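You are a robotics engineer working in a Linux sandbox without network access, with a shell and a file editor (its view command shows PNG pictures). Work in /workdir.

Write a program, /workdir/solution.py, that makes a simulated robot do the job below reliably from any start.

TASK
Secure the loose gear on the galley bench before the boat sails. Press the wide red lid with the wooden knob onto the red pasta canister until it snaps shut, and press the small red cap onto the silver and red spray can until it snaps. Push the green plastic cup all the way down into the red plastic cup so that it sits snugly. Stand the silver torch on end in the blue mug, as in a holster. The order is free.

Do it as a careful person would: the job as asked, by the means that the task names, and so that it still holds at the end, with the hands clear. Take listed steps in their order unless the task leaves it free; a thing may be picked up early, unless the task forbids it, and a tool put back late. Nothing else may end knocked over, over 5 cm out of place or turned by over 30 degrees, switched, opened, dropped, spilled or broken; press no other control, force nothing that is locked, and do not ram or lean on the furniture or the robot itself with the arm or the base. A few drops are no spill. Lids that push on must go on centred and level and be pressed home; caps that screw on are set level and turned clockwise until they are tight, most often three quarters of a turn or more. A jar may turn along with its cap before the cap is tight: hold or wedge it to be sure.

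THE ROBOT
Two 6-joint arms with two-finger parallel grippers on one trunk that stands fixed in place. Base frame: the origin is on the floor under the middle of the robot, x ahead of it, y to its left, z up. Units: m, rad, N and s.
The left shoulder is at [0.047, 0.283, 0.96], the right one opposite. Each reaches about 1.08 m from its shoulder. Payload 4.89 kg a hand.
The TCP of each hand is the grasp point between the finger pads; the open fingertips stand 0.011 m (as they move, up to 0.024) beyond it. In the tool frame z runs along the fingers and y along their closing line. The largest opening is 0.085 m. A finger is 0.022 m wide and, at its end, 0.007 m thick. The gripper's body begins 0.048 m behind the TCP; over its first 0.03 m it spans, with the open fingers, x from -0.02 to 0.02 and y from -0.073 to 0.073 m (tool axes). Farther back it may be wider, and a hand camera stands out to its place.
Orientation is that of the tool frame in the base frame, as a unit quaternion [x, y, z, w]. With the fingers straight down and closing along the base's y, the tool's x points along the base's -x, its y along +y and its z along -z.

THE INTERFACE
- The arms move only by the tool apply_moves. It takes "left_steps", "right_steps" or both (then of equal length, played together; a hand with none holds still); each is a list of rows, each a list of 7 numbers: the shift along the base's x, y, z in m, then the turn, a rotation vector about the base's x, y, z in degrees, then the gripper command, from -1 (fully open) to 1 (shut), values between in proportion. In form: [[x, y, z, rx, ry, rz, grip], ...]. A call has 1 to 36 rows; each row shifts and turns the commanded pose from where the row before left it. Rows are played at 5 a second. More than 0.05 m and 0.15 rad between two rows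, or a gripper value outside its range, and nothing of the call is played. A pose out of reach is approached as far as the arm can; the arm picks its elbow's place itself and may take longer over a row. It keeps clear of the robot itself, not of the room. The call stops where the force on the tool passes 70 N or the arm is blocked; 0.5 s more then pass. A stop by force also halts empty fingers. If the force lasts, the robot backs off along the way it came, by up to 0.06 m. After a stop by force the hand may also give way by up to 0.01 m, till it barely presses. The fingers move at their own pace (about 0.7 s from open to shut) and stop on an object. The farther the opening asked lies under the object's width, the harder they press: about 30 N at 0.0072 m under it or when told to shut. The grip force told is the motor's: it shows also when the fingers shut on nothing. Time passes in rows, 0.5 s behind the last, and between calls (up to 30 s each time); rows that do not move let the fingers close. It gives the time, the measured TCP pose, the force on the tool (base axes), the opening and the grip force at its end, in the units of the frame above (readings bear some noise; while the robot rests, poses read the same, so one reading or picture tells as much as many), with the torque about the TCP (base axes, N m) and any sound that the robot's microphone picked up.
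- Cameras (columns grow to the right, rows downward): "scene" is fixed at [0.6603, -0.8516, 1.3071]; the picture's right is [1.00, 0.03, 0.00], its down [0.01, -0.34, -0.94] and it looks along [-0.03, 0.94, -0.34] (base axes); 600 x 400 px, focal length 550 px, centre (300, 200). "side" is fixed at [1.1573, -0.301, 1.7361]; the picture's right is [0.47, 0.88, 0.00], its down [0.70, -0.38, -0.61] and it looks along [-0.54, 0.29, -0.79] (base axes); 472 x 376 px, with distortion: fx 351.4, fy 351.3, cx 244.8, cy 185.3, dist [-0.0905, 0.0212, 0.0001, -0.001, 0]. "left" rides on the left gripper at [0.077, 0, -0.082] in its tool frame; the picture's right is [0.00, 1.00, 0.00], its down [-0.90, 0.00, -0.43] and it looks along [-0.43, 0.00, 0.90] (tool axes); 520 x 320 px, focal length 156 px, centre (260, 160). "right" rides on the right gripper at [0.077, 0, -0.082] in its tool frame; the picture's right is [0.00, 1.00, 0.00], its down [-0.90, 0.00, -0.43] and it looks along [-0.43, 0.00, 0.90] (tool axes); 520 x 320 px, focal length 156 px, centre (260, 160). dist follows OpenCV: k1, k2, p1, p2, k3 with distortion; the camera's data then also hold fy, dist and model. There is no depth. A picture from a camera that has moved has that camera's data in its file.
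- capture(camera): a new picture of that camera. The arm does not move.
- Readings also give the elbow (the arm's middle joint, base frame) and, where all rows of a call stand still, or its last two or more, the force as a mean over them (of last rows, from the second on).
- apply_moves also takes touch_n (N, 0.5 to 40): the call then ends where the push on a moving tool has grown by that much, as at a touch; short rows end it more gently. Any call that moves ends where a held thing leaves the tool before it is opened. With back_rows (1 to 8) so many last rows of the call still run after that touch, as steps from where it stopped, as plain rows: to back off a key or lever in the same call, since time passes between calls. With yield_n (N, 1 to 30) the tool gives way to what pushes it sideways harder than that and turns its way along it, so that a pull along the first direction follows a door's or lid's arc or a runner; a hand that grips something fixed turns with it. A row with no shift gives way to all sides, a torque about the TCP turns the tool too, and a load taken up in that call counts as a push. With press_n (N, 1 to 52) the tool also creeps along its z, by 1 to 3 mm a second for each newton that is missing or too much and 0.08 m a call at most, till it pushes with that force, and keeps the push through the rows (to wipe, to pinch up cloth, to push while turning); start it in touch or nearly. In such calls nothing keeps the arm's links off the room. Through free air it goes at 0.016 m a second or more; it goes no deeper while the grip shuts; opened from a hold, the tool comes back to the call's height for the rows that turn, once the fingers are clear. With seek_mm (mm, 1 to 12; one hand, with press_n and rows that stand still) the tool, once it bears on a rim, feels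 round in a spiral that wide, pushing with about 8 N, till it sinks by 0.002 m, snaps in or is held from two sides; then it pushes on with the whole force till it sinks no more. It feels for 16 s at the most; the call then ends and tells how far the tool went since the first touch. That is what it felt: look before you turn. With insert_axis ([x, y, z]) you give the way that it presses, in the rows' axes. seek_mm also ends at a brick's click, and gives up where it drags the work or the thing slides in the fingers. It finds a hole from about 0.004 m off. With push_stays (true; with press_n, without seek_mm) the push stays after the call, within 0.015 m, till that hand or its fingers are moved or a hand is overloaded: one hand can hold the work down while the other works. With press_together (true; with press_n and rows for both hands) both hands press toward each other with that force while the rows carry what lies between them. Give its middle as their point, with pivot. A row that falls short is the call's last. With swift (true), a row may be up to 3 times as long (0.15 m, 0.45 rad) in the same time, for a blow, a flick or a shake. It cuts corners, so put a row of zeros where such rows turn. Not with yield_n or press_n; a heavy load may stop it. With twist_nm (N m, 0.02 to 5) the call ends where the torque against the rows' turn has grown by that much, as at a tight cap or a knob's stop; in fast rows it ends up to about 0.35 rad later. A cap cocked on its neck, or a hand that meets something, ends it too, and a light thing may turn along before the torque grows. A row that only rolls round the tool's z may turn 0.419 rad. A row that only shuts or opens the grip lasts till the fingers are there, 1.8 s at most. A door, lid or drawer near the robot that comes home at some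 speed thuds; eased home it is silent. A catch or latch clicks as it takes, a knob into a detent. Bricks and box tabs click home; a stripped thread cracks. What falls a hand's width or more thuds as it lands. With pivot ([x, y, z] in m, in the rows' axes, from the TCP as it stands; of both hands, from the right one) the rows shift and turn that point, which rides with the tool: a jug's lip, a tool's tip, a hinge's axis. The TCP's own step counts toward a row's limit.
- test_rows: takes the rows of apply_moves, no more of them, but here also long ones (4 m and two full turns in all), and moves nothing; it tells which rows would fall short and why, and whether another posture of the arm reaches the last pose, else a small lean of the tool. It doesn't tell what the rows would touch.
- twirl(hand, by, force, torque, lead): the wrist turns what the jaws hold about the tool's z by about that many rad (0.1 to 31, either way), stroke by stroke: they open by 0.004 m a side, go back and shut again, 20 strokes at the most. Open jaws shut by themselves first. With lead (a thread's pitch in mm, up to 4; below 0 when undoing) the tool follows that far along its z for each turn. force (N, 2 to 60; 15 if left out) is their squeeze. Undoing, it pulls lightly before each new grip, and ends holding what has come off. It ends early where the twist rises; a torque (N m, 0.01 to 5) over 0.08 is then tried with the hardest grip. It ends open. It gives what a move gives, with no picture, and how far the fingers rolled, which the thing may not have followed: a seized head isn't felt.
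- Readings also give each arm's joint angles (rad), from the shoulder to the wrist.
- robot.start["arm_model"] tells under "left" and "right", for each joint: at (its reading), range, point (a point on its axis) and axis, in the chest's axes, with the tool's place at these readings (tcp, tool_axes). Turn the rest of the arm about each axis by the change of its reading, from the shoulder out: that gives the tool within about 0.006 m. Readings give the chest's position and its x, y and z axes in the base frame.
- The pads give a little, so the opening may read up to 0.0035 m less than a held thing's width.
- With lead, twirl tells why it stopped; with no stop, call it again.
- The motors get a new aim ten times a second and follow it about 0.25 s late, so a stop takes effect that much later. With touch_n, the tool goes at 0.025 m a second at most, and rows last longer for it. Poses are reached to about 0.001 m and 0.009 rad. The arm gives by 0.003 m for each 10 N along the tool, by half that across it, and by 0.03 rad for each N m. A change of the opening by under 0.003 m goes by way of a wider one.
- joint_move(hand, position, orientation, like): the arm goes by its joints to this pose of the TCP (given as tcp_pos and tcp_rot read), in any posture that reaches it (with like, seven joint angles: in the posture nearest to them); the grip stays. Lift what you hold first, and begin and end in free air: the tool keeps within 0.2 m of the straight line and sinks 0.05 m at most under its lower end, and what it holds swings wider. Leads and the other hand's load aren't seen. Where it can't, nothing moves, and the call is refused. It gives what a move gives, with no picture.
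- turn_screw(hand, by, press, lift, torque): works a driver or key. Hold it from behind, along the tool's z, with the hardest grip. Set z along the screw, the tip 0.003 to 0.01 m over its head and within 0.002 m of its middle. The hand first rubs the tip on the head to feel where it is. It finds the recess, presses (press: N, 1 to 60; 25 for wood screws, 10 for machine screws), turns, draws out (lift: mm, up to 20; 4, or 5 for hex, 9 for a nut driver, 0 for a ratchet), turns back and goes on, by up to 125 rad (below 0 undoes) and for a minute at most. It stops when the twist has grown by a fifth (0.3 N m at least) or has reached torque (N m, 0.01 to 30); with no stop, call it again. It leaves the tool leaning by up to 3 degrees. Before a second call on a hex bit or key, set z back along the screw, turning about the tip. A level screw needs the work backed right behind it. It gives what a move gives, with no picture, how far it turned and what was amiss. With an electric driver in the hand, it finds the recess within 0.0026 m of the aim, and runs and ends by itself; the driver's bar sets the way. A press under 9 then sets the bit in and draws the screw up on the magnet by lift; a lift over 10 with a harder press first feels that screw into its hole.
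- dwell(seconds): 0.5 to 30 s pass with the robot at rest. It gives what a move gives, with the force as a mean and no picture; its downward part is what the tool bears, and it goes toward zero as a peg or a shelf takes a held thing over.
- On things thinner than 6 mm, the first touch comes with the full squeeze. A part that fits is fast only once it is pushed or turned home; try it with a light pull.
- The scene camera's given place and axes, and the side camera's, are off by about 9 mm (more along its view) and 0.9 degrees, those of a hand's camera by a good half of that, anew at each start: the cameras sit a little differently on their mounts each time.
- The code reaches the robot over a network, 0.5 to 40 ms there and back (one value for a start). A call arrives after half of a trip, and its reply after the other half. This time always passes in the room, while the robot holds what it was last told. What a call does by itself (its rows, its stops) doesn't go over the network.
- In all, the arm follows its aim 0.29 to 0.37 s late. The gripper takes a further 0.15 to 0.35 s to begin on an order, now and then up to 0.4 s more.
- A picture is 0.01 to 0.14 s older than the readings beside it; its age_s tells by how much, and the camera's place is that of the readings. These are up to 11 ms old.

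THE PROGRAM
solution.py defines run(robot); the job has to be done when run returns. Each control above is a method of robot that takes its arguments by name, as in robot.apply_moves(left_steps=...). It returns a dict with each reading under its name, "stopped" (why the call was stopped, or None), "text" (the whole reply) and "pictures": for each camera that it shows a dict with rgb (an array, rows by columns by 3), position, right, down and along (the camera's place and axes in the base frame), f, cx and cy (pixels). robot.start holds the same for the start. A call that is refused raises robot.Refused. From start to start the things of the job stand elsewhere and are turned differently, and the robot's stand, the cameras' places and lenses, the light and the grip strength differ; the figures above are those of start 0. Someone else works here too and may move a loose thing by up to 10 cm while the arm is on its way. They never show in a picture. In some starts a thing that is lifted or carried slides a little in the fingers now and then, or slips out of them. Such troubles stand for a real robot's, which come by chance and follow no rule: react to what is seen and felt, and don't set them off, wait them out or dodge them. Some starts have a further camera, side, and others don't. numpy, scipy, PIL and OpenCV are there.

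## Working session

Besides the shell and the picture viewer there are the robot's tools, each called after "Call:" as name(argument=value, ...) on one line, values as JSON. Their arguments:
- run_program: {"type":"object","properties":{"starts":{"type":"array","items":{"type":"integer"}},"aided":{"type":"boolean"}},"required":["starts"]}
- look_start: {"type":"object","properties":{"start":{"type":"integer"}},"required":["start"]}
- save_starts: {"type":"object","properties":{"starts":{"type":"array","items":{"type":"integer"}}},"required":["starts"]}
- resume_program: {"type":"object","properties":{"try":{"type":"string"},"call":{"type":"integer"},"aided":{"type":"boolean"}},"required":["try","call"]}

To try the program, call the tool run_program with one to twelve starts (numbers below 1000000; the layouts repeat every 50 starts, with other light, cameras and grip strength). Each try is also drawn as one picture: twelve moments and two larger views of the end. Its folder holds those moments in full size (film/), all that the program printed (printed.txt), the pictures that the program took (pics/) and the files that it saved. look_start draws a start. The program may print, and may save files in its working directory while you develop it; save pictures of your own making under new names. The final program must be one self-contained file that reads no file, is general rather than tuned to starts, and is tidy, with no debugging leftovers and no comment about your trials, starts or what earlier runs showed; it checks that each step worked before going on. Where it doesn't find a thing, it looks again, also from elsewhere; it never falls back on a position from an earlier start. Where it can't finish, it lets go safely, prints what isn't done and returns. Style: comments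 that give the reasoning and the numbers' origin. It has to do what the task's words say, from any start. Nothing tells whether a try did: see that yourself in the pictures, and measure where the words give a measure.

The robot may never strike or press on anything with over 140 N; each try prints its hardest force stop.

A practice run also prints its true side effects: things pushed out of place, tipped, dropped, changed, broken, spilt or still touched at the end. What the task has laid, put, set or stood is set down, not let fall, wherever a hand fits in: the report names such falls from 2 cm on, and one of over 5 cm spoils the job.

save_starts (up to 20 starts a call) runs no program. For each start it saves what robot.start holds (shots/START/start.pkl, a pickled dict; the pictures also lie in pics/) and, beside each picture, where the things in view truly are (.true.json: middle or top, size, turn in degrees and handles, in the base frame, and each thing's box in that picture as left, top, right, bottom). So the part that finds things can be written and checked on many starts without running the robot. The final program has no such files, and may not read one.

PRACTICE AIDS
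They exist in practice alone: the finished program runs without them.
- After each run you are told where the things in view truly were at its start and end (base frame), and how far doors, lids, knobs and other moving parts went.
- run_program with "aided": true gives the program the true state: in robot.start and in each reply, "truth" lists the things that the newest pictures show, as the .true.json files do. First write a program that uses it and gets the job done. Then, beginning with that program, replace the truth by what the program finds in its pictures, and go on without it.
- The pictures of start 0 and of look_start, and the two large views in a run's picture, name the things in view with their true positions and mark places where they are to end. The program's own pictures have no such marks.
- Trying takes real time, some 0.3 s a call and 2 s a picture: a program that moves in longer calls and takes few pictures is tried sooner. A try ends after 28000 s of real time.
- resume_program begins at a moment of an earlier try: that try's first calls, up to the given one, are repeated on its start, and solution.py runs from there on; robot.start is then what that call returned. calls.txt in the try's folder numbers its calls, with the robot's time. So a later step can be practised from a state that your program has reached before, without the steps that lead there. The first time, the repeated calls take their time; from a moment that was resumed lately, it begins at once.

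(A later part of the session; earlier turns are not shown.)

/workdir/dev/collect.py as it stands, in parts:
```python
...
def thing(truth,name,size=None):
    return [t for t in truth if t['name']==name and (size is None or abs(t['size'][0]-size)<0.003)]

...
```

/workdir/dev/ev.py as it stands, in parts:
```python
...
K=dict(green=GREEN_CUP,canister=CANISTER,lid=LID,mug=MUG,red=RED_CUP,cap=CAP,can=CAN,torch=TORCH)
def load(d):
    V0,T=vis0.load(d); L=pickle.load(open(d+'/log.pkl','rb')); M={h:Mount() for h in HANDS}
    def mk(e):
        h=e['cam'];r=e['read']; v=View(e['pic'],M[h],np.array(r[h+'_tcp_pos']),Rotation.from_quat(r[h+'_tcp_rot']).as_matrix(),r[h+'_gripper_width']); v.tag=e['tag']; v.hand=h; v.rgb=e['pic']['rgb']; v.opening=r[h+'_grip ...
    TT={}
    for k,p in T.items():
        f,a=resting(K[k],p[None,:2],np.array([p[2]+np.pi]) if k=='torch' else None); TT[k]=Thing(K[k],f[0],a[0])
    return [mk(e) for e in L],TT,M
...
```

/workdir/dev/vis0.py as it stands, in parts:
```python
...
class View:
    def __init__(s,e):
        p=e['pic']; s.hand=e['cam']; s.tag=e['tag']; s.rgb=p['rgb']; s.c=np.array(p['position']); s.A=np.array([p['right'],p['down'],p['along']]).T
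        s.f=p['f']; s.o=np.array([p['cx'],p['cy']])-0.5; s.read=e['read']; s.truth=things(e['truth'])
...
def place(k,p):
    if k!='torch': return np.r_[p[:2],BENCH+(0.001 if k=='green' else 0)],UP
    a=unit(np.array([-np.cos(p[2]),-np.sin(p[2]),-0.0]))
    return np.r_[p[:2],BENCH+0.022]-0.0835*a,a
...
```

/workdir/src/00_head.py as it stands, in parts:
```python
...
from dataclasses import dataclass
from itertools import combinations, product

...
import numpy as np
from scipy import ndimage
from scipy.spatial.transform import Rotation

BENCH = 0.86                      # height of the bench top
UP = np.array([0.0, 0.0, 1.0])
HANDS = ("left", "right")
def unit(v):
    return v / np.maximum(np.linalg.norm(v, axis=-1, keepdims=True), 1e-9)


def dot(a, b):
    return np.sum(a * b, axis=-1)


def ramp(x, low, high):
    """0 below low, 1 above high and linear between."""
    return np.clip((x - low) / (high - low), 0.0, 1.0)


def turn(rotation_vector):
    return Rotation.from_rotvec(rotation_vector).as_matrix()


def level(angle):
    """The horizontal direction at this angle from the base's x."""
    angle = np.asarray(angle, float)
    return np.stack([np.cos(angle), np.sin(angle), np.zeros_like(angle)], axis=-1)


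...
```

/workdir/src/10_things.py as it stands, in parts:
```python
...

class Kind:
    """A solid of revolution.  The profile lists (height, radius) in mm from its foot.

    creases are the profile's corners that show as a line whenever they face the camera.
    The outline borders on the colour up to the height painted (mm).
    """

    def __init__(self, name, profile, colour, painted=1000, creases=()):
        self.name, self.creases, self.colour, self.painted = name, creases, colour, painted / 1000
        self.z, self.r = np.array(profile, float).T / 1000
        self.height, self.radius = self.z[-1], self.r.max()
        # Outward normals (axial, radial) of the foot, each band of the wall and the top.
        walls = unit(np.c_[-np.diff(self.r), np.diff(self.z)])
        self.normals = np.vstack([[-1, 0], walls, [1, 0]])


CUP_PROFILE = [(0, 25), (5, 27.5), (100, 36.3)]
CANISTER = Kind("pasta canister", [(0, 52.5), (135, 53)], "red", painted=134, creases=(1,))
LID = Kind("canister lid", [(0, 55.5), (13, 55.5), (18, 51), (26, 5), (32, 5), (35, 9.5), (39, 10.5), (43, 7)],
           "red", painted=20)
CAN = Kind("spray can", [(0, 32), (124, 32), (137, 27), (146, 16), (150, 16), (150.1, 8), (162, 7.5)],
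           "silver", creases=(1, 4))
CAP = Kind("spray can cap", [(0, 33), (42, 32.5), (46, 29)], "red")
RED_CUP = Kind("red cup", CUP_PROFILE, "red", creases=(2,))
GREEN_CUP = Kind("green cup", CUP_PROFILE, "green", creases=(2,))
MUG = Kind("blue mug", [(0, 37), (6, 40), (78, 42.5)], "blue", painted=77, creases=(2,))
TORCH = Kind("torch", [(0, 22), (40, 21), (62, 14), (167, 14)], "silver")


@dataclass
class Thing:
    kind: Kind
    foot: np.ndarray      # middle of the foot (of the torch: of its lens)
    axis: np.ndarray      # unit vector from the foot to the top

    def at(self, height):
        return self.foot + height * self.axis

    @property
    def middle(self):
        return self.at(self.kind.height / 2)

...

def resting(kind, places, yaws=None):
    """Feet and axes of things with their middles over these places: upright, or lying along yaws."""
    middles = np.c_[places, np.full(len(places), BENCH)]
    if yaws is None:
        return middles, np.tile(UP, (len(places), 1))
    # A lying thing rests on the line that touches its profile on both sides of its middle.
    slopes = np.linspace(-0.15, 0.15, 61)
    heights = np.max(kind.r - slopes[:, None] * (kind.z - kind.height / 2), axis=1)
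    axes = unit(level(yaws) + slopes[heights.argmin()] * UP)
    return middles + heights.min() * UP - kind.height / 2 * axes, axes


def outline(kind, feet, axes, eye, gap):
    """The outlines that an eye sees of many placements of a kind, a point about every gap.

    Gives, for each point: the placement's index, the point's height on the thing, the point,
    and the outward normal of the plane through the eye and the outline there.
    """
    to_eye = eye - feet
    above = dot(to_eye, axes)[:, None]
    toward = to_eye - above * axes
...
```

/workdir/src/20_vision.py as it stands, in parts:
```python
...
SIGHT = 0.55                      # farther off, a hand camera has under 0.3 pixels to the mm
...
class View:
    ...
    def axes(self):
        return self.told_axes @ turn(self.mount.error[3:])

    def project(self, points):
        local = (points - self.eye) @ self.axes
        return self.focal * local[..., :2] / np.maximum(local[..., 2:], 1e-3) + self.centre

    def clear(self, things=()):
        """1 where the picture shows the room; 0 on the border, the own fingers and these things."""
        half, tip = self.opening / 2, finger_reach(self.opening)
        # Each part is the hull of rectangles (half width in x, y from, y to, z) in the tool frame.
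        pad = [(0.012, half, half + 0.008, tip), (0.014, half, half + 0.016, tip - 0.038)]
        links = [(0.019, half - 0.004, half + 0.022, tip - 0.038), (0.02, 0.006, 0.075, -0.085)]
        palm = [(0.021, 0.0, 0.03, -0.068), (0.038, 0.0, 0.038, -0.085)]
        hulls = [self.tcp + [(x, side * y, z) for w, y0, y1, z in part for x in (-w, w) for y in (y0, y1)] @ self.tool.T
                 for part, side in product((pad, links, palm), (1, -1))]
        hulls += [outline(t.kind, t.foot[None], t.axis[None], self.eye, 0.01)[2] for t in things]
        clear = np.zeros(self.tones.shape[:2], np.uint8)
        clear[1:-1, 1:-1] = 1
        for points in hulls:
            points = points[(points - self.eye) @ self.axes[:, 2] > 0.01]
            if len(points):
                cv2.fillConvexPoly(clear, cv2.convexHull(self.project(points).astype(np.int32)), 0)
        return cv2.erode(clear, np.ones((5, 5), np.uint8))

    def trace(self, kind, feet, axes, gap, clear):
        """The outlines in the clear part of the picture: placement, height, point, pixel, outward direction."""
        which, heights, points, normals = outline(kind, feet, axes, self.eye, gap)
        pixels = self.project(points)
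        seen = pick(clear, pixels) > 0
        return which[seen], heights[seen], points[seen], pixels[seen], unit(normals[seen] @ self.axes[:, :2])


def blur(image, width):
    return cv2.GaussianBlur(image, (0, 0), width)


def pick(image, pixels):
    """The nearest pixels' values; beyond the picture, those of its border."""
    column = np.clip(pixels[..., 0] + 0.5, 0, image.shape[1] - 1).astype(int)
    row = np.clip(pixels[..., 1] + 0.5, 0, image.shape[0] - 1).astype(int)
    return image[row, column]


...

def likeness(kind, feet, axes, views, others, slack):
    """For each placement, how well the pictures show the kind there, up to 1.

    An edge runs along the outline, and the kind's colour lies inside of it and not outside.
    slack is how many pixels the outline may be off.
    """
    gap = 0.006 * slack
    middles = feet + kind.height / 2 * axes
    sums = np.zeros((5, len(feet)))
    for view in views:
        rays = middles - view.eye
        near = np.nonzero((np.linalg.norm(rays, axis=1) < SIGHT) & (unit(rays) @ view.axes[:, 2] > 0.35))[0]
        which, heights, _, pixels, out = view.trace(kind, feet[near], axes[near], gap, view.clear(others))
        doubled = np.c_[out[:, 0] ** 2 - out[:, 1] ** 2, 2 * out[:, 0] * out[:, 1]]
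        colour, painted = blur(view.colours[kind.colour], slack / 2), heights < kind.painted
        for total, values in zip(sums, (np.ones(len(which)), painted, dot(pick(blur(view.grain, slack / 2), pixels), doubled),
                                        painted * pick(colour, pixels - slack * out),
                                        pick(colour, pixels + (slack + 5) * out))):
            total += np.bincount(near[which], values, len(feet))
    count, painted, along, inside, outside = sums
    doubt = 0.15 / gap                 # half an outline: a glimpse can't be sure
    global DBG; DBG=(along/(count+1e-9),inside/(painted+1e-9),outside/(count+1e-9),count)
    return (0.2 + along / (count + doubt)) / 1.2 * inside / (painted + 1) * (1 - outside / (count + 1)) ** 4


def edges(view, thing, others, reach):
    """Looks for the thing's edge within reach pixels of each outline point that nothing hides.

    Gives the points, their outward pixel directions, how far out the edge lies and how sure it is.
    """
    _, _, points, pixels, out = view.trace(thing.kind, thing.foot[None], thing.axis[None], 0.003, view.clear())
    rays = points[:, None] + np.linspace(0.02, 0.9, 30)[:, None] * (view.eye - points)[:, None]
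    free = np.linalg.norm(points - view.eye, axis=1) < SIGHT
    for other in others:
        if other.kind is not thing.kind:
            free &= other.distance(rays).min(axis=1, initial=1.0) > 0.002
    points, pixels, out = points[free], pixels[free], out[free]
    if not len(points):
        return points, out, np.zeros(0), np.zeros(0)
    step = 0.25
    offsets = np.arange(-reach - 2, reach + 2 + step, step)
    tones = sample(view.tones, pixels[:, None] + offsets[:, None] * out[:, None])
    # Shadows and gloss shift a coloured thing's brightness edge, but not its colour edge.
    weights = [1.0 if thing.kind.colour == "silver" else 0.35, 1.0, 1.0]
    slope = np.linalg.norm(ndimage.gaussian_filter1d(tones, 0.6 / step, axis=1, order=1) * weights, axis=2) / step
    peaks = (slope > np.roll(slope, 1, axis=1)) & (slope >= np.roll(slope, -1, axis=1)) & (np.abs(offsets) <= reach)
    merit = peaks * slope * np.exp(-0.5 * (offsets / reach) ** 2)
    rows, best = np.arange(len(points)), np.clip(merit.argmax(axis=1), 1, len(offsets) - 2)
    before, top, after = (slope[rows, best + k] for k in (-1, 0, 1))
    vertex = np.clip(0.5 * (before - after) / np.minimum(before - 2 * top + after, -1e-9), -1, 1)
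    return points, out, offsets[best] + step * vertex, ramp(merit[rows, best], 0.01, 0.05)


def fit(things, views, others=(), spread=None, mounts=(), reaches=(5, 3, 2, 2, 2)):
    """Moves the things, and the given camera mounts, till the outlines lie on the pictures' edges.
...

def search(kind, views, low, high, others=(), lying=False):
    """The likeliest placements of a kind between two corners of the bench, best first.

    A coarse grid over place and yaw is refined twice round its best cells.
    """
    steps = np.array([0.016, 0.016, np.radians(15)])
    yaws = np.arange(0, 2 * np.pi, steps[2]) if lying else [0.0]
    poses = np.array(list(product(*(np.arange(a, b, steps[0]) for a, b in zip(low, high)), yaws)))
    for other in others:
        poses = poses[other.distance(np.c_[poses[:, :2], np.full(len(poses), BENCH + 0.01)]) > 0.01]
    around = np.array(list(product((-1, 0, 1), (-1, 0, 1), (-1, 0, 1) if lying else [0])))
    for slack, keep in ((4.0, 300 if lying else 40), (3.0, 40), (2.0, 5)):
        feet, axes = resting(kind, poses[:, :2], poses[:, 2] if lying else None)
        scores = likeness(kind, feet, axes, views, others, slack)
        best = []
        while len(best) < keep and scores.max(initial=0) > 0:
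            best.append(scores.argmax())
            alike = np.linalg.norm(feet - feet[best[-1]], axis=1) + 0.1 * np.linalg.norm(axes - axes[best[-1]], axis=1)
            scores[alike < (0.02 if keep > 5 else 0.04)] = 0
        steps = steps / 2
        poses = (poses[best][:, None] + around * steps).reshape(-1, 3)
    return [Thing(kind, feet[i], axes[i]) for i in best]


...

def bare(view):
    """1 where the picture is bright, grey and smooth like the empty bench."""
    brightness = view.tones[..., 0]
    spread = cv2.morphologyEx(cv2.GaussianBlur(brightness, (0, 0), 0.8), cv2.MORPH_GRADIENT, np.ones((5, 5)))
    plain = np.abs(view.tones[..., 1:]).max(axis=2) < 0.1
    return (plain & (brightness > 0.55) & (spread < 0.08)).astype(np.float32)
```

```bash
cd /workdir; python3 - <<'E'
s=open('src/20_vision.py').read()
a=s.index('def likeness'); b=s.index('def edges')
s=s[:a]+'''def likeness(kind, feet, axes, views, others, slack):
    """For each placement, how well the pictures show the kind there, up to 1.

    An edge runs along the outline and, where the thing is painted, its colour lies inside
    and not outside.  slack is how many pixels the outline may be off.
    """
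    gap = 0.006 * slack
    total, count = np.zeros((2, len(feet)))
    for view in views:
        near = np.nonzero(view.sees(feet + kind.height / 2 * axes))[0]
        which, heights, _, pixels, out = view.trace(kind, feet[near], axes[near], gap, view.clear(others))
        doubled = np.c_[out[:, 0] ** 2 - out[:, 1] ** 2, 2 * out[:, 0] * out[:, 1]]
        edge = dot(pick(blur(view.grain, slack / 2), pixels), doubled)
        colour = blur(view.colours[kind.colour], slack / 2)
        contrast = pick(colour, pixels - slack * out) * (1 - pick(colour, pixels + (slack + 1) * out))
        total += np.bincount(near[which], np.where(heights < kind.painted, contrast * (1 + edge) / 2, edge), len(feet))
        count += np.bincount(near[which], minlength=len(feet))
    return total / (count + 0.15 / gap)      # half an outline of doubt: a glimpse can't be sure


'''+s[b:]
s=s.replace('''    def clear(self, things=()):''','''    def sees(self, points):
        """Whether the points are ahead of the camera and near enough to make things out."""
        rays = points - self.eye
        return (np.linalg.norm(rays, axis=-1) < SIGHT) & (unit(rays) @ self.axes[:, 2] > 0.35)

    def clear(self, things=()):''')
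s=s.replace("    free = np.linalg.norm(points - view.eye, axis=1) < SIGHT\n","    free = view.sees(points)\n")
a=s.index('def search'); b=s.index('def bare')
s=s[:a]+'''def grid(low, high, cell, height):
    xs, ys = np.meshgrid(*(np.arange(a, b, cell) for a, b in zip(low, high)), indexing="ij")
    return np.stack([xs, ys, np.full_like(xs, height)], axis=-1)


def peaks(places, scores, count, apart):
    """The indices of the best scores whose places lie that far apart."""
    best, scores = [], scores.copy()
    while len(best) < count and scores.max(initial=0) > 0:
        best.append(scores.argmax())
        scores[np.linalg.norm(places - places[best[-1]], axis=1) < apart] = 0
    return best


def standing(kind, views, low, high, others=()):
    """The likeliest places for a kind to stand between two corners of the bench, best first."""
    places = grid(low, high, 0.016, BENCH).reshape(-1, 3)
    around = np.array(list(product((-1, 0, 1), (-1, 0, 1), [0])))
    for slack, count, apart, step in ((4, 40, 0.02, 0.008), (3, 20, 0.02, 0.004), (2, 5, 0.04, 0)):
        scores = likeness(kind, places, np.tile(UP, (len(places), 1)), views, others, slack)
        feet = places[peaks(places, scores, count, apart)]
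        places = (feet[:, None] + step * around).reshape(-1, 3)
    return [Thing(kind, foot, UP) for foot in feet]


def lying(kind, views, low, high, others=()):
    """The likeliest ways for a kind to lie between two corners of the bench, with their likeness.

    A lying thing is low, so the pictures agree on it in a plan at the height of its axis.
    There it is a patch of its colour that ends on all sides, unlike the rack or the cloth.
    """
    cell, margin = 0.004, 0.12
    points = grid(np.subtract(low, margin), np.add(high, margin), cell, BENCH + 0.9 * kind.radius)
    total, weight = np.zeros((2, *points.shape[:2]))
    for view in views:
        pixels = view.project(points)
        seen = pick(view.clear(others), pixels) * view.sees(points) / dot(points - view.eye, points - view.eye)
        total, weight = total + seen * pick(view.colours[kind.colour], pixels), weight + seen
    plan, known = total / np.maximum(weight, 1e-6), (weight > 0).astype(float)

    def mean(window):
        return cv2.filter2D(plan, -1, window * 1.0) / np.maximum(cv2.filter2D(known, -1, window * 1.0), 0.7 * window.sum())

    offsets = grid([-margin] * 2, [margin + cell / 2] * 2, cell, 0)
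    yaws, scores = np.radians(np.arange(0, 180, 7.5)), []
    for yaw in yaws:
        along, across = offsets @ level(yaw), offsets @ level(yaw + np.pi / 2)
        beyond, beside = np.abs(along) - kind.height / 2, np.abs(across) - kind.r.mean()
        rim = (np.maximum(beyond, beside) > 0.01) & (np.maximum(beyond, beside) < 0.03)
        sides = [rim & (beside > beyond) & (across > 0), rim & (beside > beyond) & (across < 0), rim & (beyond > beside)]
        scores.append(mean((beyond < 0) & (beside < 0)) - np.max([mean(side) for side in sides], axis=0))
    inner = np.all((points[..., :2] >= low) & (points[..., :2] <= high), axis=-1)
    places, yaws, scores = points[inner], yaws[np.argmax(scores, axis=0)][inner], np.max(scores, axis=0)[inner]
    return [(laid(kind, places[i], yaws[i] + flip), scores[i])
            for i in peaks(places, scores, 3, 0.06) for flip in (0, np.pi)]


def judge(thing, views, others):
    """Fits a candidate to the pictures; gives how sure it then is, up to 1."""
    support = fit([thing], views, others)[0]
    look = likeness(thing.kind, thing.foot[None], thing.axis[None], views, (), 2.0)[0]
    return np.sqrt(support * max(look, 0.0)),support,look


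'''+s[b:]
open('src/20_vision.py','w').write(s)
s=open('src/10_things.py').read()
a=s.index('def resting'); b=s.index('def outline')
s=s[:a]+'''def laid(kind, place, yaw):
    """A thing on its side with its middle over the place and its top toward the yaw."""
    # It rests on the line that touches its profile on both sides of its middle.
    slopes = np.linspace(-0.15, 0.15, 61)
    heights = np.max(kind.r - slopes[:, None] * (kind.z - kind.height / 2), axis=1)
    axis = unit(level(yaw) + slopes[heights.argmin()] * UP)
    return Thing(kind, np.append(place[:2], BENCH + heights.min()) - kind.height / 2 * axis, axis)


'''+s[b:]
s=s.replace('"silver", creases=(1, 4))','"silver", painted=0, creases=(1, 4))').replace('(167, 14)], "silver")','(167, 14)], "silver", painted=0)')
open('src/10_things.py','w').write(s)
s=open('dev/ev.py').read()
s=s.replace("f,a=resting(K[k],p[None,:2],np.array([p[2]+np.pi]) if k=='torch' else None); TT[k]=Thing(K[k],f[0],a[0])","TT[k]=laid(TORCH,p,p[2]+np.pi) if k=='torch' else Thing(K[k],np.append(p[:2],BENCH),UP)")
open('dev/ev.py','w').write(s)
E
cat > /tmp/t1.py <<'E'
exec(open('/workdir/dev/ev.py').read())
import copy
LO,HI=(0.42,-0.56),(1.1,0.66)
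for d in sorted(glob.glob('runs/009*')):
    V,T,M=load(d); S=[v for v in V if v.tag=='survey']; found={}
    print(d); t=time.time()
    C={k:standing(K[k],S,LO,HI) for k in ('green','red','cap','canister','lid','mug')}
    sup=fit([copy.copy(c[0]) for c in C.values()],S,mounts=list(M.values()),reaches=(8,6,4,3,2,2,2))
    for k in K:
        t=time.time(); ex=None
        if k=='torch': c,ex=zip(*lying(K[k],S,LO,HI,list(found.values())))
        else: c=C[k] if k in C else standing(K[k],S,LO,HI,list(found.values()))
        t1=time.time(); ex=ex or [0]*9
        e0=[(x.middle-T[k].middle)[:2]*1000 for x in c]
        sc=[judge(x,S,list(found.values())) for x in c]
        found[k]=c[int(np.argmax([s[0] for s in sc]))]
        if k=='torch': print('   ',e0[0],' '.join('[%d %d %+.2f: s%.2f l%.2f p%.2f]'%(*((x.middle-T[k].middle)[:2]*1000),x.axis@T[k].axis,*s[1:],e) for x,s,e in zip(c,sc,ex)),'%.1fs'%(t1-t))
        else: print('  ',k,' '.join('[%d %d: s%.2f l%.2f]'%(*((x.middle-T[k].middle)[:2]*1000),*s[1:]) for x,s in sorted(zip(c,sc),key=lambda z:-z[1][0])[:2]))
E
time timeout 550 python3 /tmp/t1.py | sed 's/array//g' | cut -c1-260
```

```text
runs/009_start10
   green [0 1: s0.80 l0.57] [2 41: s0.27 l0.08]
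   canister [0 0: s0.84 l0.53] [-113 -155: s0.37 l0.33]
   lid [-1 0: s0.97 l0.74] [42 732: s0.20 l0.12]
   mug [-1 0: s0.77 l0.43] [86 -228: s0.19 l0.16]
   red [0 0: s0.88 l0.59] [-134 418: s0.34 l0.34]
   cap [0 1: s0.80 l0.65] [72 -583: s1.00 l0.12]
   can [0 0: s0.76 l0.50] [-109 -412: s0.42 l0.25]
    [3. 2.] [2 3 +1.00: s0.73 l0.50 p0.61] [5 5 -0.99: s0.55 l0.39 p0.61] [227 -628 +0.79: s0.28 l0.17 p0.38] [226 -629 -0.84: s0.38 l0.18 p0.38] [412 -666 +0.88: s0.39 l0.15 p0.38] [412 -661 -0.87: s0.26 l0.09 p0.38] 2.4s
runs/009_start18
   green [0 0: s0.84 l0.62] [70 12: s0.26 l0.06]
   canister [0 0: s0.84 l0.51] [-140 -108: s0.44 l0.39]
   lid [-2 0: s0.96 l0.73] [308 153: s0.17 l0.16]
   mug [-1 0: s0.84 l0.50] [158 279: s0.37 l0.18]
   red [0 0: s0.85 l0.51] [-235 590: s0.28 l0.29]
   cap [0 1: s0.90 l0.69] [1 -737: s0.37 l0.33]
   can [0 0: s0.75 l0.53] [216 419: s0.66 l0.28]
    [6. 7.] [7 3 -0.99: s0.55 l0.45 p0.50] [1 0 +1.00: s0.74 l0.57 p0.50] [205 -611 -0.95: s0.30 l0.17 p0.42] [205 -611 +0.91: s0.40 l0.24 p0.42] [406 -666 -0.96: s0.18 l0.08 p0.37] [406 -669 +0.96: s0.11 l0.01 p0.37] 2.2s
runs/009_start35
   green [0 1: s0.85 l0.63] [26 -7: s0.20 l0.21]
   canister [0 1: s0.90 l0.63] [-164 -198: s0.34 l0.32]
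   lid [0 0: s0.97 l0.78] [168 204: s0.52 l0.31]
   mug [-1 1: s0.81 l0.46] [8 -192: s0.37 l0.18]
   red [0 1: s0.86 l0.63] [-130 372: s0.31 l0.34]
   cap [-1 1: s0.83 l0.68] [126 -546: s1.00 l0.25]
   can [0 0: s0.73 l0.45] [263 354: s0.50 l0.20]
    [5. 4.] [2 4 +1.00: s0.68 l0.53 p0.61] [5 0 -0.99: s0.44 l0.40 p0.61] [213 527 +0.94: s0.60 l0.20 p0.48] [213 528 -0.91: s0.60 l0.17 p0.48] [285 -682 +0.09: s0.53 l0.24 p0.48] [287 -683 -0.02: s0.50 l0.16 p0.48] 1.9s
runs/009_start5
   green [0 0: s0.83 l0.57] [324 13: s0.20 l0.04]
   canister [0 0: s0.93 l0.70] [-245 -86: s0.40 l0.37]
   lid [0 0: s0.97 l0.77] [250 87: s0.80 l0.33]
   mug [-1 0: s0.87 l0.45] [25 -115: s0.34 l0.21]
   red [0 0: s0.86 l0.62] [-92 381: s0.42 l0.35]
   cap [-1 1: s0.59 l0.66] [214 -635: s1.00 l0.30]
   can [0 0: s0.69 l0.52] [271 386: s0.38 l0.26]
    [3. 4.] [0 3 +1.00: s0.66 l0.52 p0.58] [11 0 -0.99: s0.51 l0.39 p0.58] [282 655 +0.36: s0.48 l0.18 p0.36] [278 651 -0.31: s0.45 l0.17 p0.36] [179 -464 +0.85: s0.37 l0.21 p0.34] [179 -471 -0.80: s0.45 l0.18 p0.34] 2.5s
real	1m36.161s
user	1m37.225s
sys	0m1.388s
```

```bash
cd /workdir; cat > /tmp/t2.py <<'E'
exec(open('/workdir/dev/ev.py').read())
import copy,collections
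acc=collections.defaultdict(list)
for d in sorted(glob.glob('runs/009*')):
    V,T,M=load(d); TT=[copy.copy(T[k]) for k in T]
    fit(TT[:],V,mounts=list(M.values()),reaches=(8,6,4,3,2,2,2),spread=[1e-4,1e-4,0,0,0,0.005])
    print(d,[m.error*1000 for m in M.values()])
    for k,t in zip(T,TT):
        for v in V:
            if np.linalg.norm(v.eye-t.middle)>0.3: continue
            P,out,miss,sure=edges(v,t,TT,2.5)
            if not len(P): continue
            loc=(P-v.eye)@v.axes; push=v.focal/loc[:,2:]*np.c_[out,-dot(out,loc[:,:2])/loc[:,2]]@v.axes.T
            h=(P-t.foot)@t.axis; rad=unit(P-t.foot-h[:,None]*t.axis)
            for hh,a,b,m,s in zip(h,dot(push,rad),push@t.axis,miss,sure):
                corner=np.abs(t.kind.z-hh).min()<1e-6
                key=(k,round(hh*1000,1),'c') if corner else (k,int(hh*1000//25*25+12),'w')
                if s>0.5: acc[key].append((a,b,m))
for key in sorted(acc):
    A=np.array(acc[key]); 
    if len(A)<40: continue
    X=A[:,:2]/1000 if key[2]=='c' else A[:,:1]/1000; x=np.zeros(X.shape[1])
    for w in (2,1,.5,.5): W=1/(1+((A[:,2]-X@x)/w)**2); x=np.linalg.solve((X.T*W)@X+np.eye(len(x))*.5,(X.T*W)@A[:,2])
    print(key,len(A),'dr,dz',np.round(x,1),'mad %.2f'%np.median(np.abs(A[:,2]-X@x)),end=' | ' if key[2]=='w' else '\n')
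E
python3 /tmp/t2.py | sed 's/array//g;s/np.float64//g'
```

```text
runs/009_start10 [([ 3.1008,  1.7056,  0.9211,  0.1364, -4.0333,  4.8962]), ([  0.7118,   4.9818, -10.3815,  -2.9364,  -1.7696,   7.3618])]
runs/009_start18 [([-1.8506, -3.3475,  3.0384, -1.426 ,  5.7782, -3.0478]), ([ 0.8679, -1.5643,  9.7175,  7.6664,  7.4232, -6.1841])]
runs/009_start35 [([ 4.0645, -2.3447,  7.8193,  3.563 ,  6.3341,  4.4001]), ([ 2.6849,  5.6747, -0.6015, -4.946 ,  3.3891,  3.528 ])]
runs/009_start5 [([ 2.2631, -4.3464,  1.2228, -0.1485, -0.3968, -1.3064]), ([-1.5213, -4.9984,  5.6674, -1.4914, -4.0069, 12.0385])]
('can', (0.0), 'c') 580 dr,dz [-0.3  1.4] mad 0.58
('can', 12, 'w') 361 dr,dz [0.1] mad 0.50 | ('can', 37, 'w') 395 dr,dz [0.] mad 0.44 | ('can', 62, 'w') 349 dr,dz [0.2] mad 0.30 | ('can', 87, 'w') 343 dr,dz [0.1] mad 0.49 | ('can', 112, 'w') 344 dr,dz [-0.2] mad 0.48 | ('can', (124.0), 'c') 1237 dr,dz [-0.2  1.8] mad 0.41
('can', (137.0), 'c') 279 dr,dz [-0.5  1.3] mad 0.55
('can', 137, 'w') 195 dr,dz [0.2] mad 0.92 | ('can', (150.0), 'c') 794 dr,dz [-0.4 -0.1] mad 0.82
('can', (162.0), 'c') 170 dr,dz [ 0.1 -1.5] mad 0.34
('can', 162, 'w') 196 dr,dz [0.3] mad 0.43 | ('canister', (0.0), 'c') 397 dr,dz [0.1 2. ] mad 0.16
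('canister', 12, 'w') 184 dr,dz [0.4] mad 0.20 | ('canister', 37, 'w') 199 dr,dz [0.3] mad 0.24 | ('canister', 62, 'w') 168 dr,dz [0.1] mad 0.28 | ('canister', 87, 'w') 148 dr,dz [-0.1] mad 0.24 | ('canister', 112, 'w') 162 dr,dz [-0.2] mad 0.26 | ('canister', (135.0), 'c') 1620 dr,dz [-0.6 -0.2] mad 0.44
('canister', 137, 'w') 54 dr,dz [-0.1] mad 0.37 | ('cap', (0.0), 'c') 108 dr,dz [-1.5 -0.9] mad 0.24
('cap', 12, 'w') 86 dr,dz [-1.3] mad 0.52 | ('cap', 37, 'w') 62 dr,dz [-1.] mad 0.44 | ('cap', (42.0), 'c') 493 dr,dz [-0.7 -1.4] mad 0.33
('green', (5.0), 'c') 109 dr,dz [ 1.6 -1.7] mad 0.22
('green', 12, 'w') 111 dr,dz [1.2] mad 0.33 | ('green', 37, 'w') 104 dr,dz [0.9] mad 0.31 | ('green', 62, 'w') 116 dr,dz [0.4] mad 0.25 | ('green', 87, 'w') 104 dr,dz [0.3] mad 0.27 | ('green', (100.0), 'c') 915 dr,dz [-0.3  1. ] mad 0.43
('lid', (0.0), 'c') 56 dr,dz [-0.9 -0.2] mad 0.29
('lid', (13.0), 'c') 706 dr,dz [-0.7  1.3] mad 0.16
('lid', (39.0), 'c') 143 dr,dz [-0. -0.] mad 0.23
('mug', (6.0), 'c') 88 dr,dz [ 0.5 -0.9] mad 0.40
('mug', 12, 'w') 68 dr,dz [-0.2] mad 1.04 | ('mug', 37, 'w') 110 dr,dz [-0.7] mad 0.94 | ('mug', 62, 'w') 104 dr,dz [0.2] mad 0.66 | ('mug', (78.0), 'c') 928 dr,dz [-0.1 -0.4] mad 0.47
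('red', (5.0), 'c') 163 dr,dz [ 1.4 -0.8] mad 0.20
('red', 12, 'w') 164 dr,dz [1.1] mad 0.28 | ('red', 37, 'w') 172 dr,dz [0.7] mad 0.27 | ('red', 62, 'w') 190 dr,dz [0.4] mad 0.32 | ('red', 87, 'w') 171 dr,dz [0.3] mad 0.32 | ('red', (100.0), 'c') 1015 dr,dz [ 0.2 -0.4] mad 0.30
('torch', (-0.0), 'c') 206 dr,dz [-1.7  1.3] mad 0.54
('torch', 12, 'w') 150 dr,dz [0.1] mad 0.41 | ('torch', 37, 'w') 152 dr,dz [0.4] mad 0.37 | ('torch', 62, 'w') 152 dr,dz [0.2] mad 0.42 | ('torch', 87, 'w') 171 dr,dz [0.1] mad 0.66 | ('torch', 112, 'w') 153 dr,dz [0.1] mad 0.54 | ('torch', 137, 'w') 153 dr,dz [-0.1] mad 0.73 | ('torch', 162, 'w') 102 dr,dz [0.3] mad 0.62 | ('torch', (167.0), 'c') 111 dr,dz [-1.5 -1.6] mad 0.49
```

```bash
cd /workdir; python3 - <<'E'
s=open('src/10_things.py').read()
a=s.index('class Kind'); b=s.index('def laid')
s=s[:a]+'''class Kind:
    """A solid of revolution.  All its measures are given in mm and kept in m.

    The profile lists (height, radius) from the foot up.  The outline borders on the colour
    up to the height painted.  creases are the profile's corners that show as a line whenever
    they face the camera.  A handle stands out that far, on any side.
    """

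    def __init__(self, name, profile, colour, painted=1000, creases=(), handle=0):
        self.name, self.colour, self.creases = name, colour, creases
        self.painted, self.handle = painted / 1000, handle / 1000
        self.z, self.r = np.array(profile, float).T / 1000
        self.height, self.radius = self.z[-1], self.r.max()
        # Outward normals (axial, radial) of the foot, each band of the wall and the top.
        walls = unit(np.c_[-np.diff(self.r), np.diff(self.z)])
        self.normals = np.vstack([[-1, 0], walls, [1, 0]])


# The profiles are the things' own measures, as their outlines give them from close by.
CUP_PROFILE = [(0, 26), (4, 28.7), (100, 36.4)]
CANISTER = Kind("pasta canister", [(0, 51), (2, 52.8), (135, 52.5)], "red", painted=134, creases=(2,))
LID = Kind("canister lid", [(0, 54.7), (14, 54.8), (19, 50), (26, 5), (32, 5), (35, 9.5), (39, 10.5), (43, 7)],
           "red", painted=20)
CAN = Kind("spray can", [(0, 32), (125.5, 31.9), (138, 26.6), (146, 16), (150, 15.7), (150.1, 8), (161, 7.7)],
           "silver", painted=0, creases=(1, 4))
CAP = Kind("spray can cap", [(0, 31.7), (41, 31.8), (46, 28)], "red")
RED_CUP = Kind("red cup", CUP_PROFILE, "red", creases=(2,))
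GREEN_CUP = Kind("green cup", CUP_PROFILE, "green", creases=(2,))
MUG = Kind("blue mug", [(0, 37), (5, 40), (78, 42.4)], "blue", painted=77, creases=(2,), handle=33)
TORCH = Kind("torch", [(0, 21.5), (40, 21.5), (62, 14), (166, 14)], "silver", painted=0)


@dataclass
class Thing:
    kind: Kind
    foot: np.ndarray      # middle of the foot (of the torch: of its lens)
    axis: np.ndarray      # unit vector from the foot to the top

    def at(self, height):
        return self.foot + height * self.axis

    @property
    def middle(self):
        return self.at(self.kind.height / 2)

    @property
    def upright(self):
        return self.axis[2] > 0.9

    def moved(self, rotation, shift):
        """The same thing after x -> rotation @ x + shift."""
        return Thing(self.kind, rotation @ self.foot + shift, rotation @ self.axis)

    def distance(self, points, with_handle=False):
        """Distance of points from the surface, negative inside; hollows count as solid."""
        offset = points - self.foot
        z = offset @ self.axis
        radial = np.sqrt(np.maximum(dot(offset, offset) - z * z, 0.0))
        beside = radial - np.interp(z, self.kind.z, self.kind.r) - with_handle * self.kind.handle
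        beyond = np.maximum(-z, z - self.kind.height)
        return np.hypot(np.maximum(beside, 0), np.maximum(beyond, 0)) + np.minimum(np.maximum(beside, beyond), 0)

    def surface(self):
        """Rings of points on the wall, at most 0.03 apart."""
        heights = np.linspace(0, self.kind.height, 2 + int(self.kind.height / 0.03))
        ring = level(np.arange(12) * np.pi / 6) @ Rotation.align_vectors([self.axis], [UP])[0].as_matrix().T
        return np.vstack([self.at(h) + np.interp(h, self.kind.z, self.kind.r) * ring for h in heights])


'''+s[b:]
open('src/10_things.py','w').write(s)
E
cat > src/20_vision.py <<'E'
# ---------------------------------------------------------------- pictures

SIGHT = 0.55          # farther off, a hand camera has under 0.3 pixels to the mm


def finger_reach(opening):
    """How far the fingertips stand beyond the TCP: 0.011 m wide open, 0.024 m shut."""
    return 0.024 - 0.013 * (opening / FULL_OPENING) ** 2.5


def picture_pose(picture):
    return np.array(picture["position"], float), np.array([picture[k] for k in ("right", "down", "along")], float).T


class Camera:
    """A hand camera: its lens, its told place on the tool, and how far it truly sits from there."""

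    def __init__(self, picture, tcp, tool):
        eye, axes = picture_pose(picture)
        self.place, self.axes = tool.T @ (eye - tcp), tool.T @ axes
        self.focal, self.shape = picture["f"], picture["rgb"].shape[:2]
        self.centre = np.array([picture["cx"], picture["cy"]]) - 0.5   # pixels count from their middles
        self.error = np.zeros(6)       # shift and rotation vector, in the camera's axes


class Sight:
    """What a hand camera would have before it at a pose of the tool, with these things about."""

    def __init__(self, camera, tcp, tool, opening, things):
        self.camera, self.tcp, self.tool, self.opening, self.things = camera, tcp, tool, opening, things

    @property
    def eye(self):
        return self.tcp + self.tool @ (self.camera.place + self.camera.axes @ self.camera.error[:3])

    @property
    def axes(self):
        return self.tool @ self.camera.axes @ turn(self.camera.error[3:])

    def project(self, points):
        local = (points - self.eye) @ self.axes
        return self.camera.focal * local[..., :2] / np.maximum(local[..., 2:], 1e-3) + self.camera.centre

    def sees(self, points):
        """Whether the points are ahead of the camera and near enough to make things out."""
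        rays = points - self.eye
        return (np.linalg.norm(rays, axis=-1) < SIGHT) & (unit(rays) @ self.axes[:, 2] > 0.35)

    def others(self, kind):
        return [thing for thing in self.things if thing.kind is not kind]

    def clear(self, things=()):
        """1 where the picture shows the room; 0 on the border, the own fingers and these things."""
        half, tip = self.opening / 2, finger_reach(self.opening)
        # Each part is the hull of rectangles (half width in x, y from, y to, z) in the tool frame.
        pad = [(0.012, half, half + 0.008, tip), (0.014, half, half + 0.016, tip - 0.038)]
        links = [(0.019, half - 0.004, half + 0.022, tip - 0.038), (0.02, 0.006, 0.075, -0.085)]
        palm = [(0.021, 0.0, 0.03, -0.068), (0.038, 0.0, 0.038, -0.085)]
        hulls = [self.tcp + [(x, side * y, z) for w, *ys, z in part for x in (-w, w) for y in ys] @ self.tool.T
                 for part, side in product((pad, links, palm), (1, -1))]
        eye, ahead = self.eye, self.axes[:, 2]
        hulls += [outline(t.kind, t.foot[None], t.axis[None], eye, 0.01)[2] for t in things]
        clear = np.zeros(self.camera.shape, np.uint8)
        clear[1:-1, 1:-1] = 1
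        for points in hulls:
            points = points[(points - eye) @ ahead > 0.01]
            if len(points):
                cv2.fillConvexPoly(clear, cv2.convexHull(self.project(points).astype(np.int32)), 0)
        return cv2.erode(clear, np.ones((5, 5), np.uint8))

    def trace(self, kind, feet, axes, gap, clear):
        """The outlines in the clear part of the picture: placement, height, point, pixel, outward direction."""
        which, heights, points, normals = outline(kind, feet, axes, self.eye, gap)
        pixels = self.project(points)
        seen = pick(clear, pixels) > 0
        return which[seen], heights[seen], points[seen], pixels[seen], unit(normals[seen] @ self.axes[:, :2])

    def shows(self, thing):
        """The part of a thing's outline that nothing hides: points, pixels, outward directions."""
        _, _, points, pixels, out = self.trace(thing.kind, thing.foot[None], thing.axis[None], 0.003, self.clear())
        rays = points[:, None] + np.linspace(0.02, 0.9, 30)[:, None] * (self.eye - points)[:, None]
        free = self.sees(points)
        for other in self.others(thing.kind):
            free &= other.distance(rays).min(axis=1, initial=1.0) > 0.002
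        return points[free], pixels[free], out[free]


class View(Sight):
    """A picture of a hand camera, with what the searches need of it."""

    def __init__(self, camera, picture, opening, things):
        eye, axes = picture_pose(picture)
        tool = axes @ camera.axes.T
        super().__init__(camera, eye - tool @ camera.place, tool, opening, things)

        # The bench is the bright, nearly grey part of any picture: it sets white.
        rgb = picture["rgb"].astype(np.float32)
        grey = rgb[(rgb.min(axis=2) > 0.7 * rgb.max(axis=2)) & (rgb.max(axis=2) > 90)]
        red, green, blue = cv2.split(rgb / (np.median(grey, axis=0) if len(grey) > 500 else 200.0))
        self.tones = cv2.merge([(red + green + blue) / 3, red - green, blue - green])
        value = np.maximum(np.maximum(red, green), blue) + 0.05
        dx, dy = (cv2.Sobel(blur(self.tones, 0.6), -1, *order, scale=1 / 8) for order in ((1, 0), (0, 1)))
        steep = dot(dx, dx) + dot(dy, dy)
        # The way that edges run, as a doubled angle, so that crossing edges cancel in a blur.
        self.grain = cv2.merge([dot(dx, dx) - dot(dy, dy), 2 * dot(dx, dy)]) / (steep + 0.03 ** 2)[..., None]
        busy, greyish = ramp(np.sqrt(steep), 0.015, 0.045), ramp(np.abs(red - blue) / value, 0.4, 0.2)
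        self.colours = {
            # Varnished wood is as far from grey as the red things, but has more green than blue.
            "red": ramp((red - green) / value, 0.15, 0.4) * ramp((blue - green) / value, -0.22, -0.1),
            "green": ramp((green - np.maximum(red, blue)) / value, 0.05, 0.2),
            "blue": ramp((blue - red) / value, 0.1, 0.3),
            # Bare metal is grey like the bench, but full of highlights.
            "silver": greyish * busy,
        }
        plain = (busy < 0.5) & (np.abs(self.tones[..., 1:]).max(axis=2) < 0.15) & (self.tones[..., 0] > 0.45)
        self.bare = cv2.erode(plain.astype(np.uint8), np.ones((5, 5), np.uint8))


def blur(image, width):
    return cv2.GaussianBlur(image, (0, 0), width)


def pick(image, pixels):
    """The nearest pixels' values; beyond the picture, those of its border."""
    column = np.clip(pixels[..., 0] + 0.5, 0, image.shape[1] - 1).astype(int)
    row = np.clip(pixels[..., 1] + 0.5, 0, image.shape[0] - 1).astype(int)
    return image[row, column]


# ---------------------------------------------------------------- fitting outlines to edges

# How a thing may differ from its given pose: rows of (shift, rotation vector).
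ON_BENCH = np.diag([0.05, 0.05, 0, 0, 0, 0.5])
LOOSE = np.diag([0.01, 0.01, 0.01, 0.15, 0.15, 0])
ON_MOUNT = np.array([0.005] * 3 + [0.008] * 3)          # a camera: about 5 mm and half a degree


def edges(view, thing, reach):
    """Looks for the thing's edge within reach pixels of each outline point that nothing hides.

    Gives the points, their outward pixel directions, how far out the edge lies and how sure it is.
    """
    points, pixels, out = view.shows(thing)
    if not len(points):
        return points, out, np.zeros(0), np.zeros(0)
    step = 0.25
    offsets = np.arange(-reach - 2, reach + 2 + step, step)
    across = (pixels[:, None] + offsets[:, None] * out[:, None]).astype(np.float32)
    tones = cv2.remap(view.tones, across, None, cv2.INTER_CUBIC, borderMode=cv2.BORDER_REPLICATE)
    # Shadows and gloss shift a coloured thing's brightness edge, but not its colour edge.
    weights = [1.0 if thing.kind.colour == "silver" else 0.35, 1.0, 1.0]
    slope = np.linalg.norm(ndimage.gaussian_filter1d(tones, 0.6 / step, axis=1, order=1) * weights, axis=2) / step
    crests = (slope > np.roll(slope, 1, axis=1)) & (slope >= np.roll(slope, -1, axis=1)) & (np.abs(offsets) <= reach)
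    merit = crests * slope * np.exp(-0.5 * (offsets / reach) ** 2)
    rows, best = np.arange(len(points)), np.clip(merit.argmax(axis=1), 1, len(offsets) - 2)
    before, top, after = (slope[rows, best + k] for k in (-1, 0, 1))
    vertex = np.clip(0.5 * (before - after) / np.minimum(before - 2 * top + after, -1e-9), -1, 1)
    return points, out, offsets[best] + step * vertex, ramp(merit[rows, best], 0.01, 0.05)


def fit(things, views, freedom=ON_BENCH, cameras=(), reaches=(5, 3, 2, 2, 2)):
    """Moves the things, and the given cameras on their mounts, till the outlines lie on the edges.

    Gives the things as fitted, each with its support: the share of its outline that then
    has an edge within a pixel.
    """
    things = list(things)
    scale = block_diag(*[freedom.T] * len(things), *[np.diag(ON_MOUNT)] * len(cameras))
    gone = np.concatenate([np.zeros(6 * len(things))] + [camera.error / ON_MOUNT for camera in cameras])
    for reach in reaches:
        parts = []
        for view, (k, thing) in product(views, enumerate(things)):
            points, out, miss, sure = edges(view, thing, reach)
            # How the outline moves along its normal, in pixels, as the point moves in space.
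            axes, rays = view.axes, points - view.eye
            local = rays @ axes
            push = view.camera.focal / local[:, 2:] * np.c_[out, -dot(out, local[:, :2]) / local[:, 2]] @ axes.T
            slope = np.zeros((len(points), len(scale)))
            slope[:, 6 * k:6 * k + 6] = np.c_[push, np.cross(points - thing.middle, push)]
            if view.camera in cameras:
                m = 6 * (len(things) + cameras.index(view.camera))
                slope[:, m:m + 6] = -np.c_[push @ axes, np.cross(rays, push) @ axes]
            parts.append((slope @ scale, miss, sure, np.full(len(miss), k)))
        slope, miss, sure, owner = (np.concatenate(column) for column in zip(*parts))
        step = np.zeros(len(scale))
        for width in reach * np.array([1.0, 0.5, 0.3, 0.25]):      # Cauchy weights, ever narrower
            weighted = slope.T * sure / (1 + ((miss - slope @ step) / width) ** 2)
            step = np.linalg.solve(weighted @ slope + np.eye(len(scale)), weighted @ miss - gone)
        gone += step
        changes = (scale @ step).reshape(-1, 6)
        for k, (thing, change) in enumerate(zip(things, changes)):
            rotation = turn(change[3:])
            things[k] = thing.moved(rotation, thing.middle + change[:3] - rotation @ thing.middle)
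        for camera, change in zip(cameras, changes[len(things):]):
            camera.error += change
    good = sure * (np.abs(miss - slope @ step) < 1.0)
    return [(thing, good[owner == k].sum() / max(np.sum(owner == k), 30)) for k, thing in enumerate(things)]


# ---------------------------------------------------------------- searching

def likeness(kind, feet, axes, views, slack, masked=True):
    """For each placement, how well the pictures show the kind there, up to 1.

    An edge runs along the outline and, where the thing is painted, its colour lies inside
    and not outside.  slack is how many pixels the outline may be off.
    """
    gap = 0.003 * slack ** 1.5
    total, count = np.zeros((2, len(feet)))
    for view in views:
        near = np.nonzero(view.sees(feet + kind.height / 2 * axes))[0]
        clear = view.clear(view.others(kind) if masked else ())
        which, heights, _, pixels, out = view.trace(kind, feet[near], axes[near], gap, clear)
        doubled = np.c_[out[:, 0] ** 2 - out[:, 1] ** 2, 2 * out[:, 0] * out[:, 1]]
        edge = dot(pick(blur(view.grain, slack / 2), pixels), doubled)
        colour = blur(view.colours[kind.colour], slack / 2)
        contrast = pick(colour, pixels - slack * out) * (1 - pick(colour, pixels + (slack + 1) * out))
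        total += np.bincount(near[which], np.where(heights < kind.painted, contrast * (1 + edge) / 2, edge), len(feet))
        count += np.bincount(near[which], minlength=len(feet))
    return total / (count + 0.1 / gap)      # 0.1 m of outline in doubt: a glimpse can't be sure


def grid(low, high, cell, height):
    xs, ys = np.meshgrid(*(np.arange(a, b, cell) for a, b in zip(low, high)), indexing="ij")
    return np.stack([xs, ys, np.full_like(xs, height)], axis=-1)


def peaks(places, scores, count, apart):
    """The indices of the best scores whose places lie that far apart."""
    best, scores = [], scores.copy()
    while len(best) < count and scores.max(initial=0) > 0:
        best.append(scores.argmax())
        scores[np.linalg.norm(places - places[best[-1]], axis=1) < apart] = 0
    return best


def standing(kind, views, low, high, axis=UP):
    """The likeliest places for a kind to stand between two corners of the bench, best first."""
    places = grid(low, high, 0.016, BENCH + kind.height * (axis[2] < 0)).reshape(-1, 3)
    around = np.array(list(product((-1, 0, 1), (-1, 0, 1), [0])))
    for slack, count, apart, step in ((4, 40, 0.02, 0.008), (3, 20, 0.02, 0.004), (2, 4, 0.04, 0)):
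        scores = likeness(kind, places, np.tile(axis, (len(places), 1)), views, slack)
        feet = places[peaks(places, scores, count, apart)]
        places = (feet[:, None] + step * around).reshape(-1, 3)
    return [Thing(kind, foot, axis) for foot in feet]


def lying(kind, views, low, high):
    """The likeliest ways for a kind to lie between two corners of the bench.

    A lying thing is low, so the pictures agree on it in a plan at the height of its axis.
    There it is a patch of its colour that ends on all sides, unlike the rack or the cloth.
    """
    cell, margin = 0.004, 0.12
    points = grid(np.subtract(low, margin), np.add(high, margin), cell, BENCH + 0.9 * kind.radius)
    total, weight = np.zeros((2, *points.shape[:2]))
    for view in views:
        pixels, rays = view.project(points), points - view.eye
        seen = pick(view.clear(view.others(kind)), pixels) * view.sees(points) / dot(rays, rays)
        total, weight = total + seen * pick(view.colours[kind.colour], pixels), weight + seen
    plan, known = total / np.maximum(weight, 1e-6), (weight > 0).astype(float)

    def mean(window):
        sums, counts = (cv2.filter2D(image, -1, window.astype(float)) for image in (plan, known))
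        return sums / np.maximum(counts, 0.7 * window.sum())

    offsets = grid([-margin] * 2, [margin + cell / 2] * 2, cell, 0)
    yaws, scores = np.radians(np.arange(0, 180, 7.5)), []
    for yaw in yaws:
        along, across = offsets @ level(yaw), offsets @ level(yaw + np.pi / 2)
        beyond, beside = np.abs(along) - kind.height / 2, np.abs(across) - kind.r.mean()
        rim = np.abs(np.maximum(beyond, beside) - 0.02) < 0.01
        sides = [(beside > beyond) & (across > 0), (beside > beyond) & (across < 0), beyond > beside]
        scores.append(mean((beyond < 0) & (beside < 0)) - np.max([mean(rim & side) for side in sides], axis=0))
    inner = np.all((points[..., :2] >= low) & (points[..., :2] <= high), axis=-1)
    places, yaws, scores = points[inner], yaws[np.argmax(scores, axis=0)][inner], np.max(scores, axis=0)[inner]
    return [laid(kind, places[i], yaws[i] + flip) for i in peaks(places, scores, 3, 0.06) for flip in (0, np.pi)]


def best_of(candidates, views, freedom=ON_BENCH, reaches=(5, 3, 2, 2, 2)):
    """Fits each candidate to the pictures; gives the best and how sure it is, up to 1."""
    best, sureness = None, 0.0
    for candidate in candidates:
        (thing, support), = fit([candidate], views, freedom, reaches=reaches)
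        look = likeness(thing.kind, thing.foot[None], thing.axis[None], views, 2, masked=False)[0]
        if support * look > sureness ** 2:
            best, sureness = thing, np.sqrt(support * look)
    return best, sureness


class Clutter:
    """How high anything may stand on each part of the bench, whether or not it is known.

    Space is empty where a camera sees the bare bench through it.  That leaves a low roof
    over flat things like the cloth, so these heights are to be shunned, not forbidden.
    """

    CELL, LOW, HIGH = 0.01, (0.1, -0.9), (1.3, 0.9)

    def __init__(self, views, things):
        floor = grid(self.LOW, self.HIGH, self.CELL, BENCH)
        self.heights = np.full(floor.shape[:2], 0.26)             # the tallest bottle
        clears = [view.bare * view.clear() for view in views]
        for height in np.arange(0.24, -0.01, -0.02):
            points = floor + height * UP
            votes = sum(pick(clear, view.project(points)) * view.sees(points) for view, clear in zip(views, clears))
            self.heights[votes >= (2 if height else 1)] = height
        # Between the robot's stand and the bench there is only the low rail of the front edge.
        before_bench = np.cumsum(self.heights == 0, axis=0) == 0
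        self.heights[before_bench & (floor[..., 0] > 0.25) & (floor[..., 0] < 0.6)] = 0.02
        for thing in things:                                      # these are known better, and will move
            flat = np.linalg.norm((floor - thing.middle)[..., :2], axis=-1) - thing.kind.radius - thing.kind.handle
            self.heights[(flat if thing.upright else thing.distance(floor)) < 0.03] = 0
        self.heights = ndimage.maximum_filter(ndimage.median_filter(self.heights, 3), 3)

    def top(self, points):
        return BENCH + pick(self.heights.T, (points[..., :2] - self.LOW) / self.CELL)


E
python3 - <<'E'
s=open('/workdir/src/00_head.py').read()
s=s.replace("from itertools import combinations, product","from itertools import product").replace("from scipy import ndimage\n","from scipy import ndimage\nfrom scipy.linalg import block_diag\n").replace('UP = np.array','FULL_OPENING = 0.085\nUP = np.array')
open('/workdir/src/00_head.py','w').write(s)
E
cat > dev/ev.py <<'E'
import sys,glob,pickle,time,copy,warnings,numpy as np
exec(''.join(open(f).read() for f in sorted(glob.glob('/workdir/src/*.py'))))
np.set_printoptions(precision=2,suppress=True,linewidth=200)
sys.path.insert(0,'/workdir/dev'); import vis0
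K=dict(green=GREEN_CUP,canister=CANISTER,lid=LID,mug=MUG,red=RED_CUP,cap=CAP,can=CAN,torch=TORCH)
def truth_things(T): return {k:laid(TORCH,p,p[2]+np.pi) if k=='torch' else Thing(K[k],np.append(p[:2],BENCH),UP) for k,p in T.items()}
def load(d):
    V0,T=vis0.load(d); L=pickle.load(open(d+'/log.pkl','rb')); M={}; things=[]
    def mk(e):
        h=e['cam'];r=e['read']
        if h not in M: M[h]=Camera(e['pic'],np.array(r[h+'_tcp_pos']),Rotation.from_quat(r[h+'_tcp_rot']).as_matrix())
        v=View(M[h],e['pic'],r[h+'_gripper_width'],things); v.tag=e['tag']; v.hand=h; v.rgb=e['pic']['rgb']; return v
    return [mk(e) for e in L],truth_things(T),M
def draw(v,things,sc=2,mask=False):
    im=v.rgb[:,:,::-1].copy()
    if mask: im[v.clear()==0,0]=150
    im=cv2.resize(im,None,fx=sc,fy=sc,interpolation=cv2.INTER_CUBIC)
    for t in things:
        P,uv,out=v.shows(t)
        for u in uv[::2]: cv2.circle(im,tuple(np.round((u+.5)*sc-.5).astype(int)),1,(0,255,0),-1)
    return im
E
cat > /tmp/t2.py <<'E'
exec(open('/workdir/dev/ev.py').read())
ims=[]
for d in sorted(glob.glob('runs/009*')):
    V,T,M=load(d); S=[v for v in V if v.tag=='survey']
    fit([T[k] for k in T if k!='torch'],S,cameras=list(M.values()),reaches=(8,6,4,3,2))
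    t=time.time(); C=Clutter(S,T.values()); print(time.time()-t)
    im=cv2.resize(cv2.applyColorMap((C.heights/0.26*255).astype(np.uint8),cv2.COLORMAP_JET),None,fx=4,fy=4,interpolation=0)
    for t in T.values():
        for p in t.surface(): cv2.circle(im,tuple(((p[:2]-C.LOW)/C.CELL*4+2).astype(int)[::-1]),1,(255,255,255),-1)
    ims.append(im)
cv2.imwrite('v/c.png',np.vstack([np.hstack(ims[:2]),np.hstack(ims[2:])]))
E
python3 /tmp/t2.py
```

```text
0.6597070693969727
0.6227676868438721
0.6848697662353516
0.6653130054473877
```

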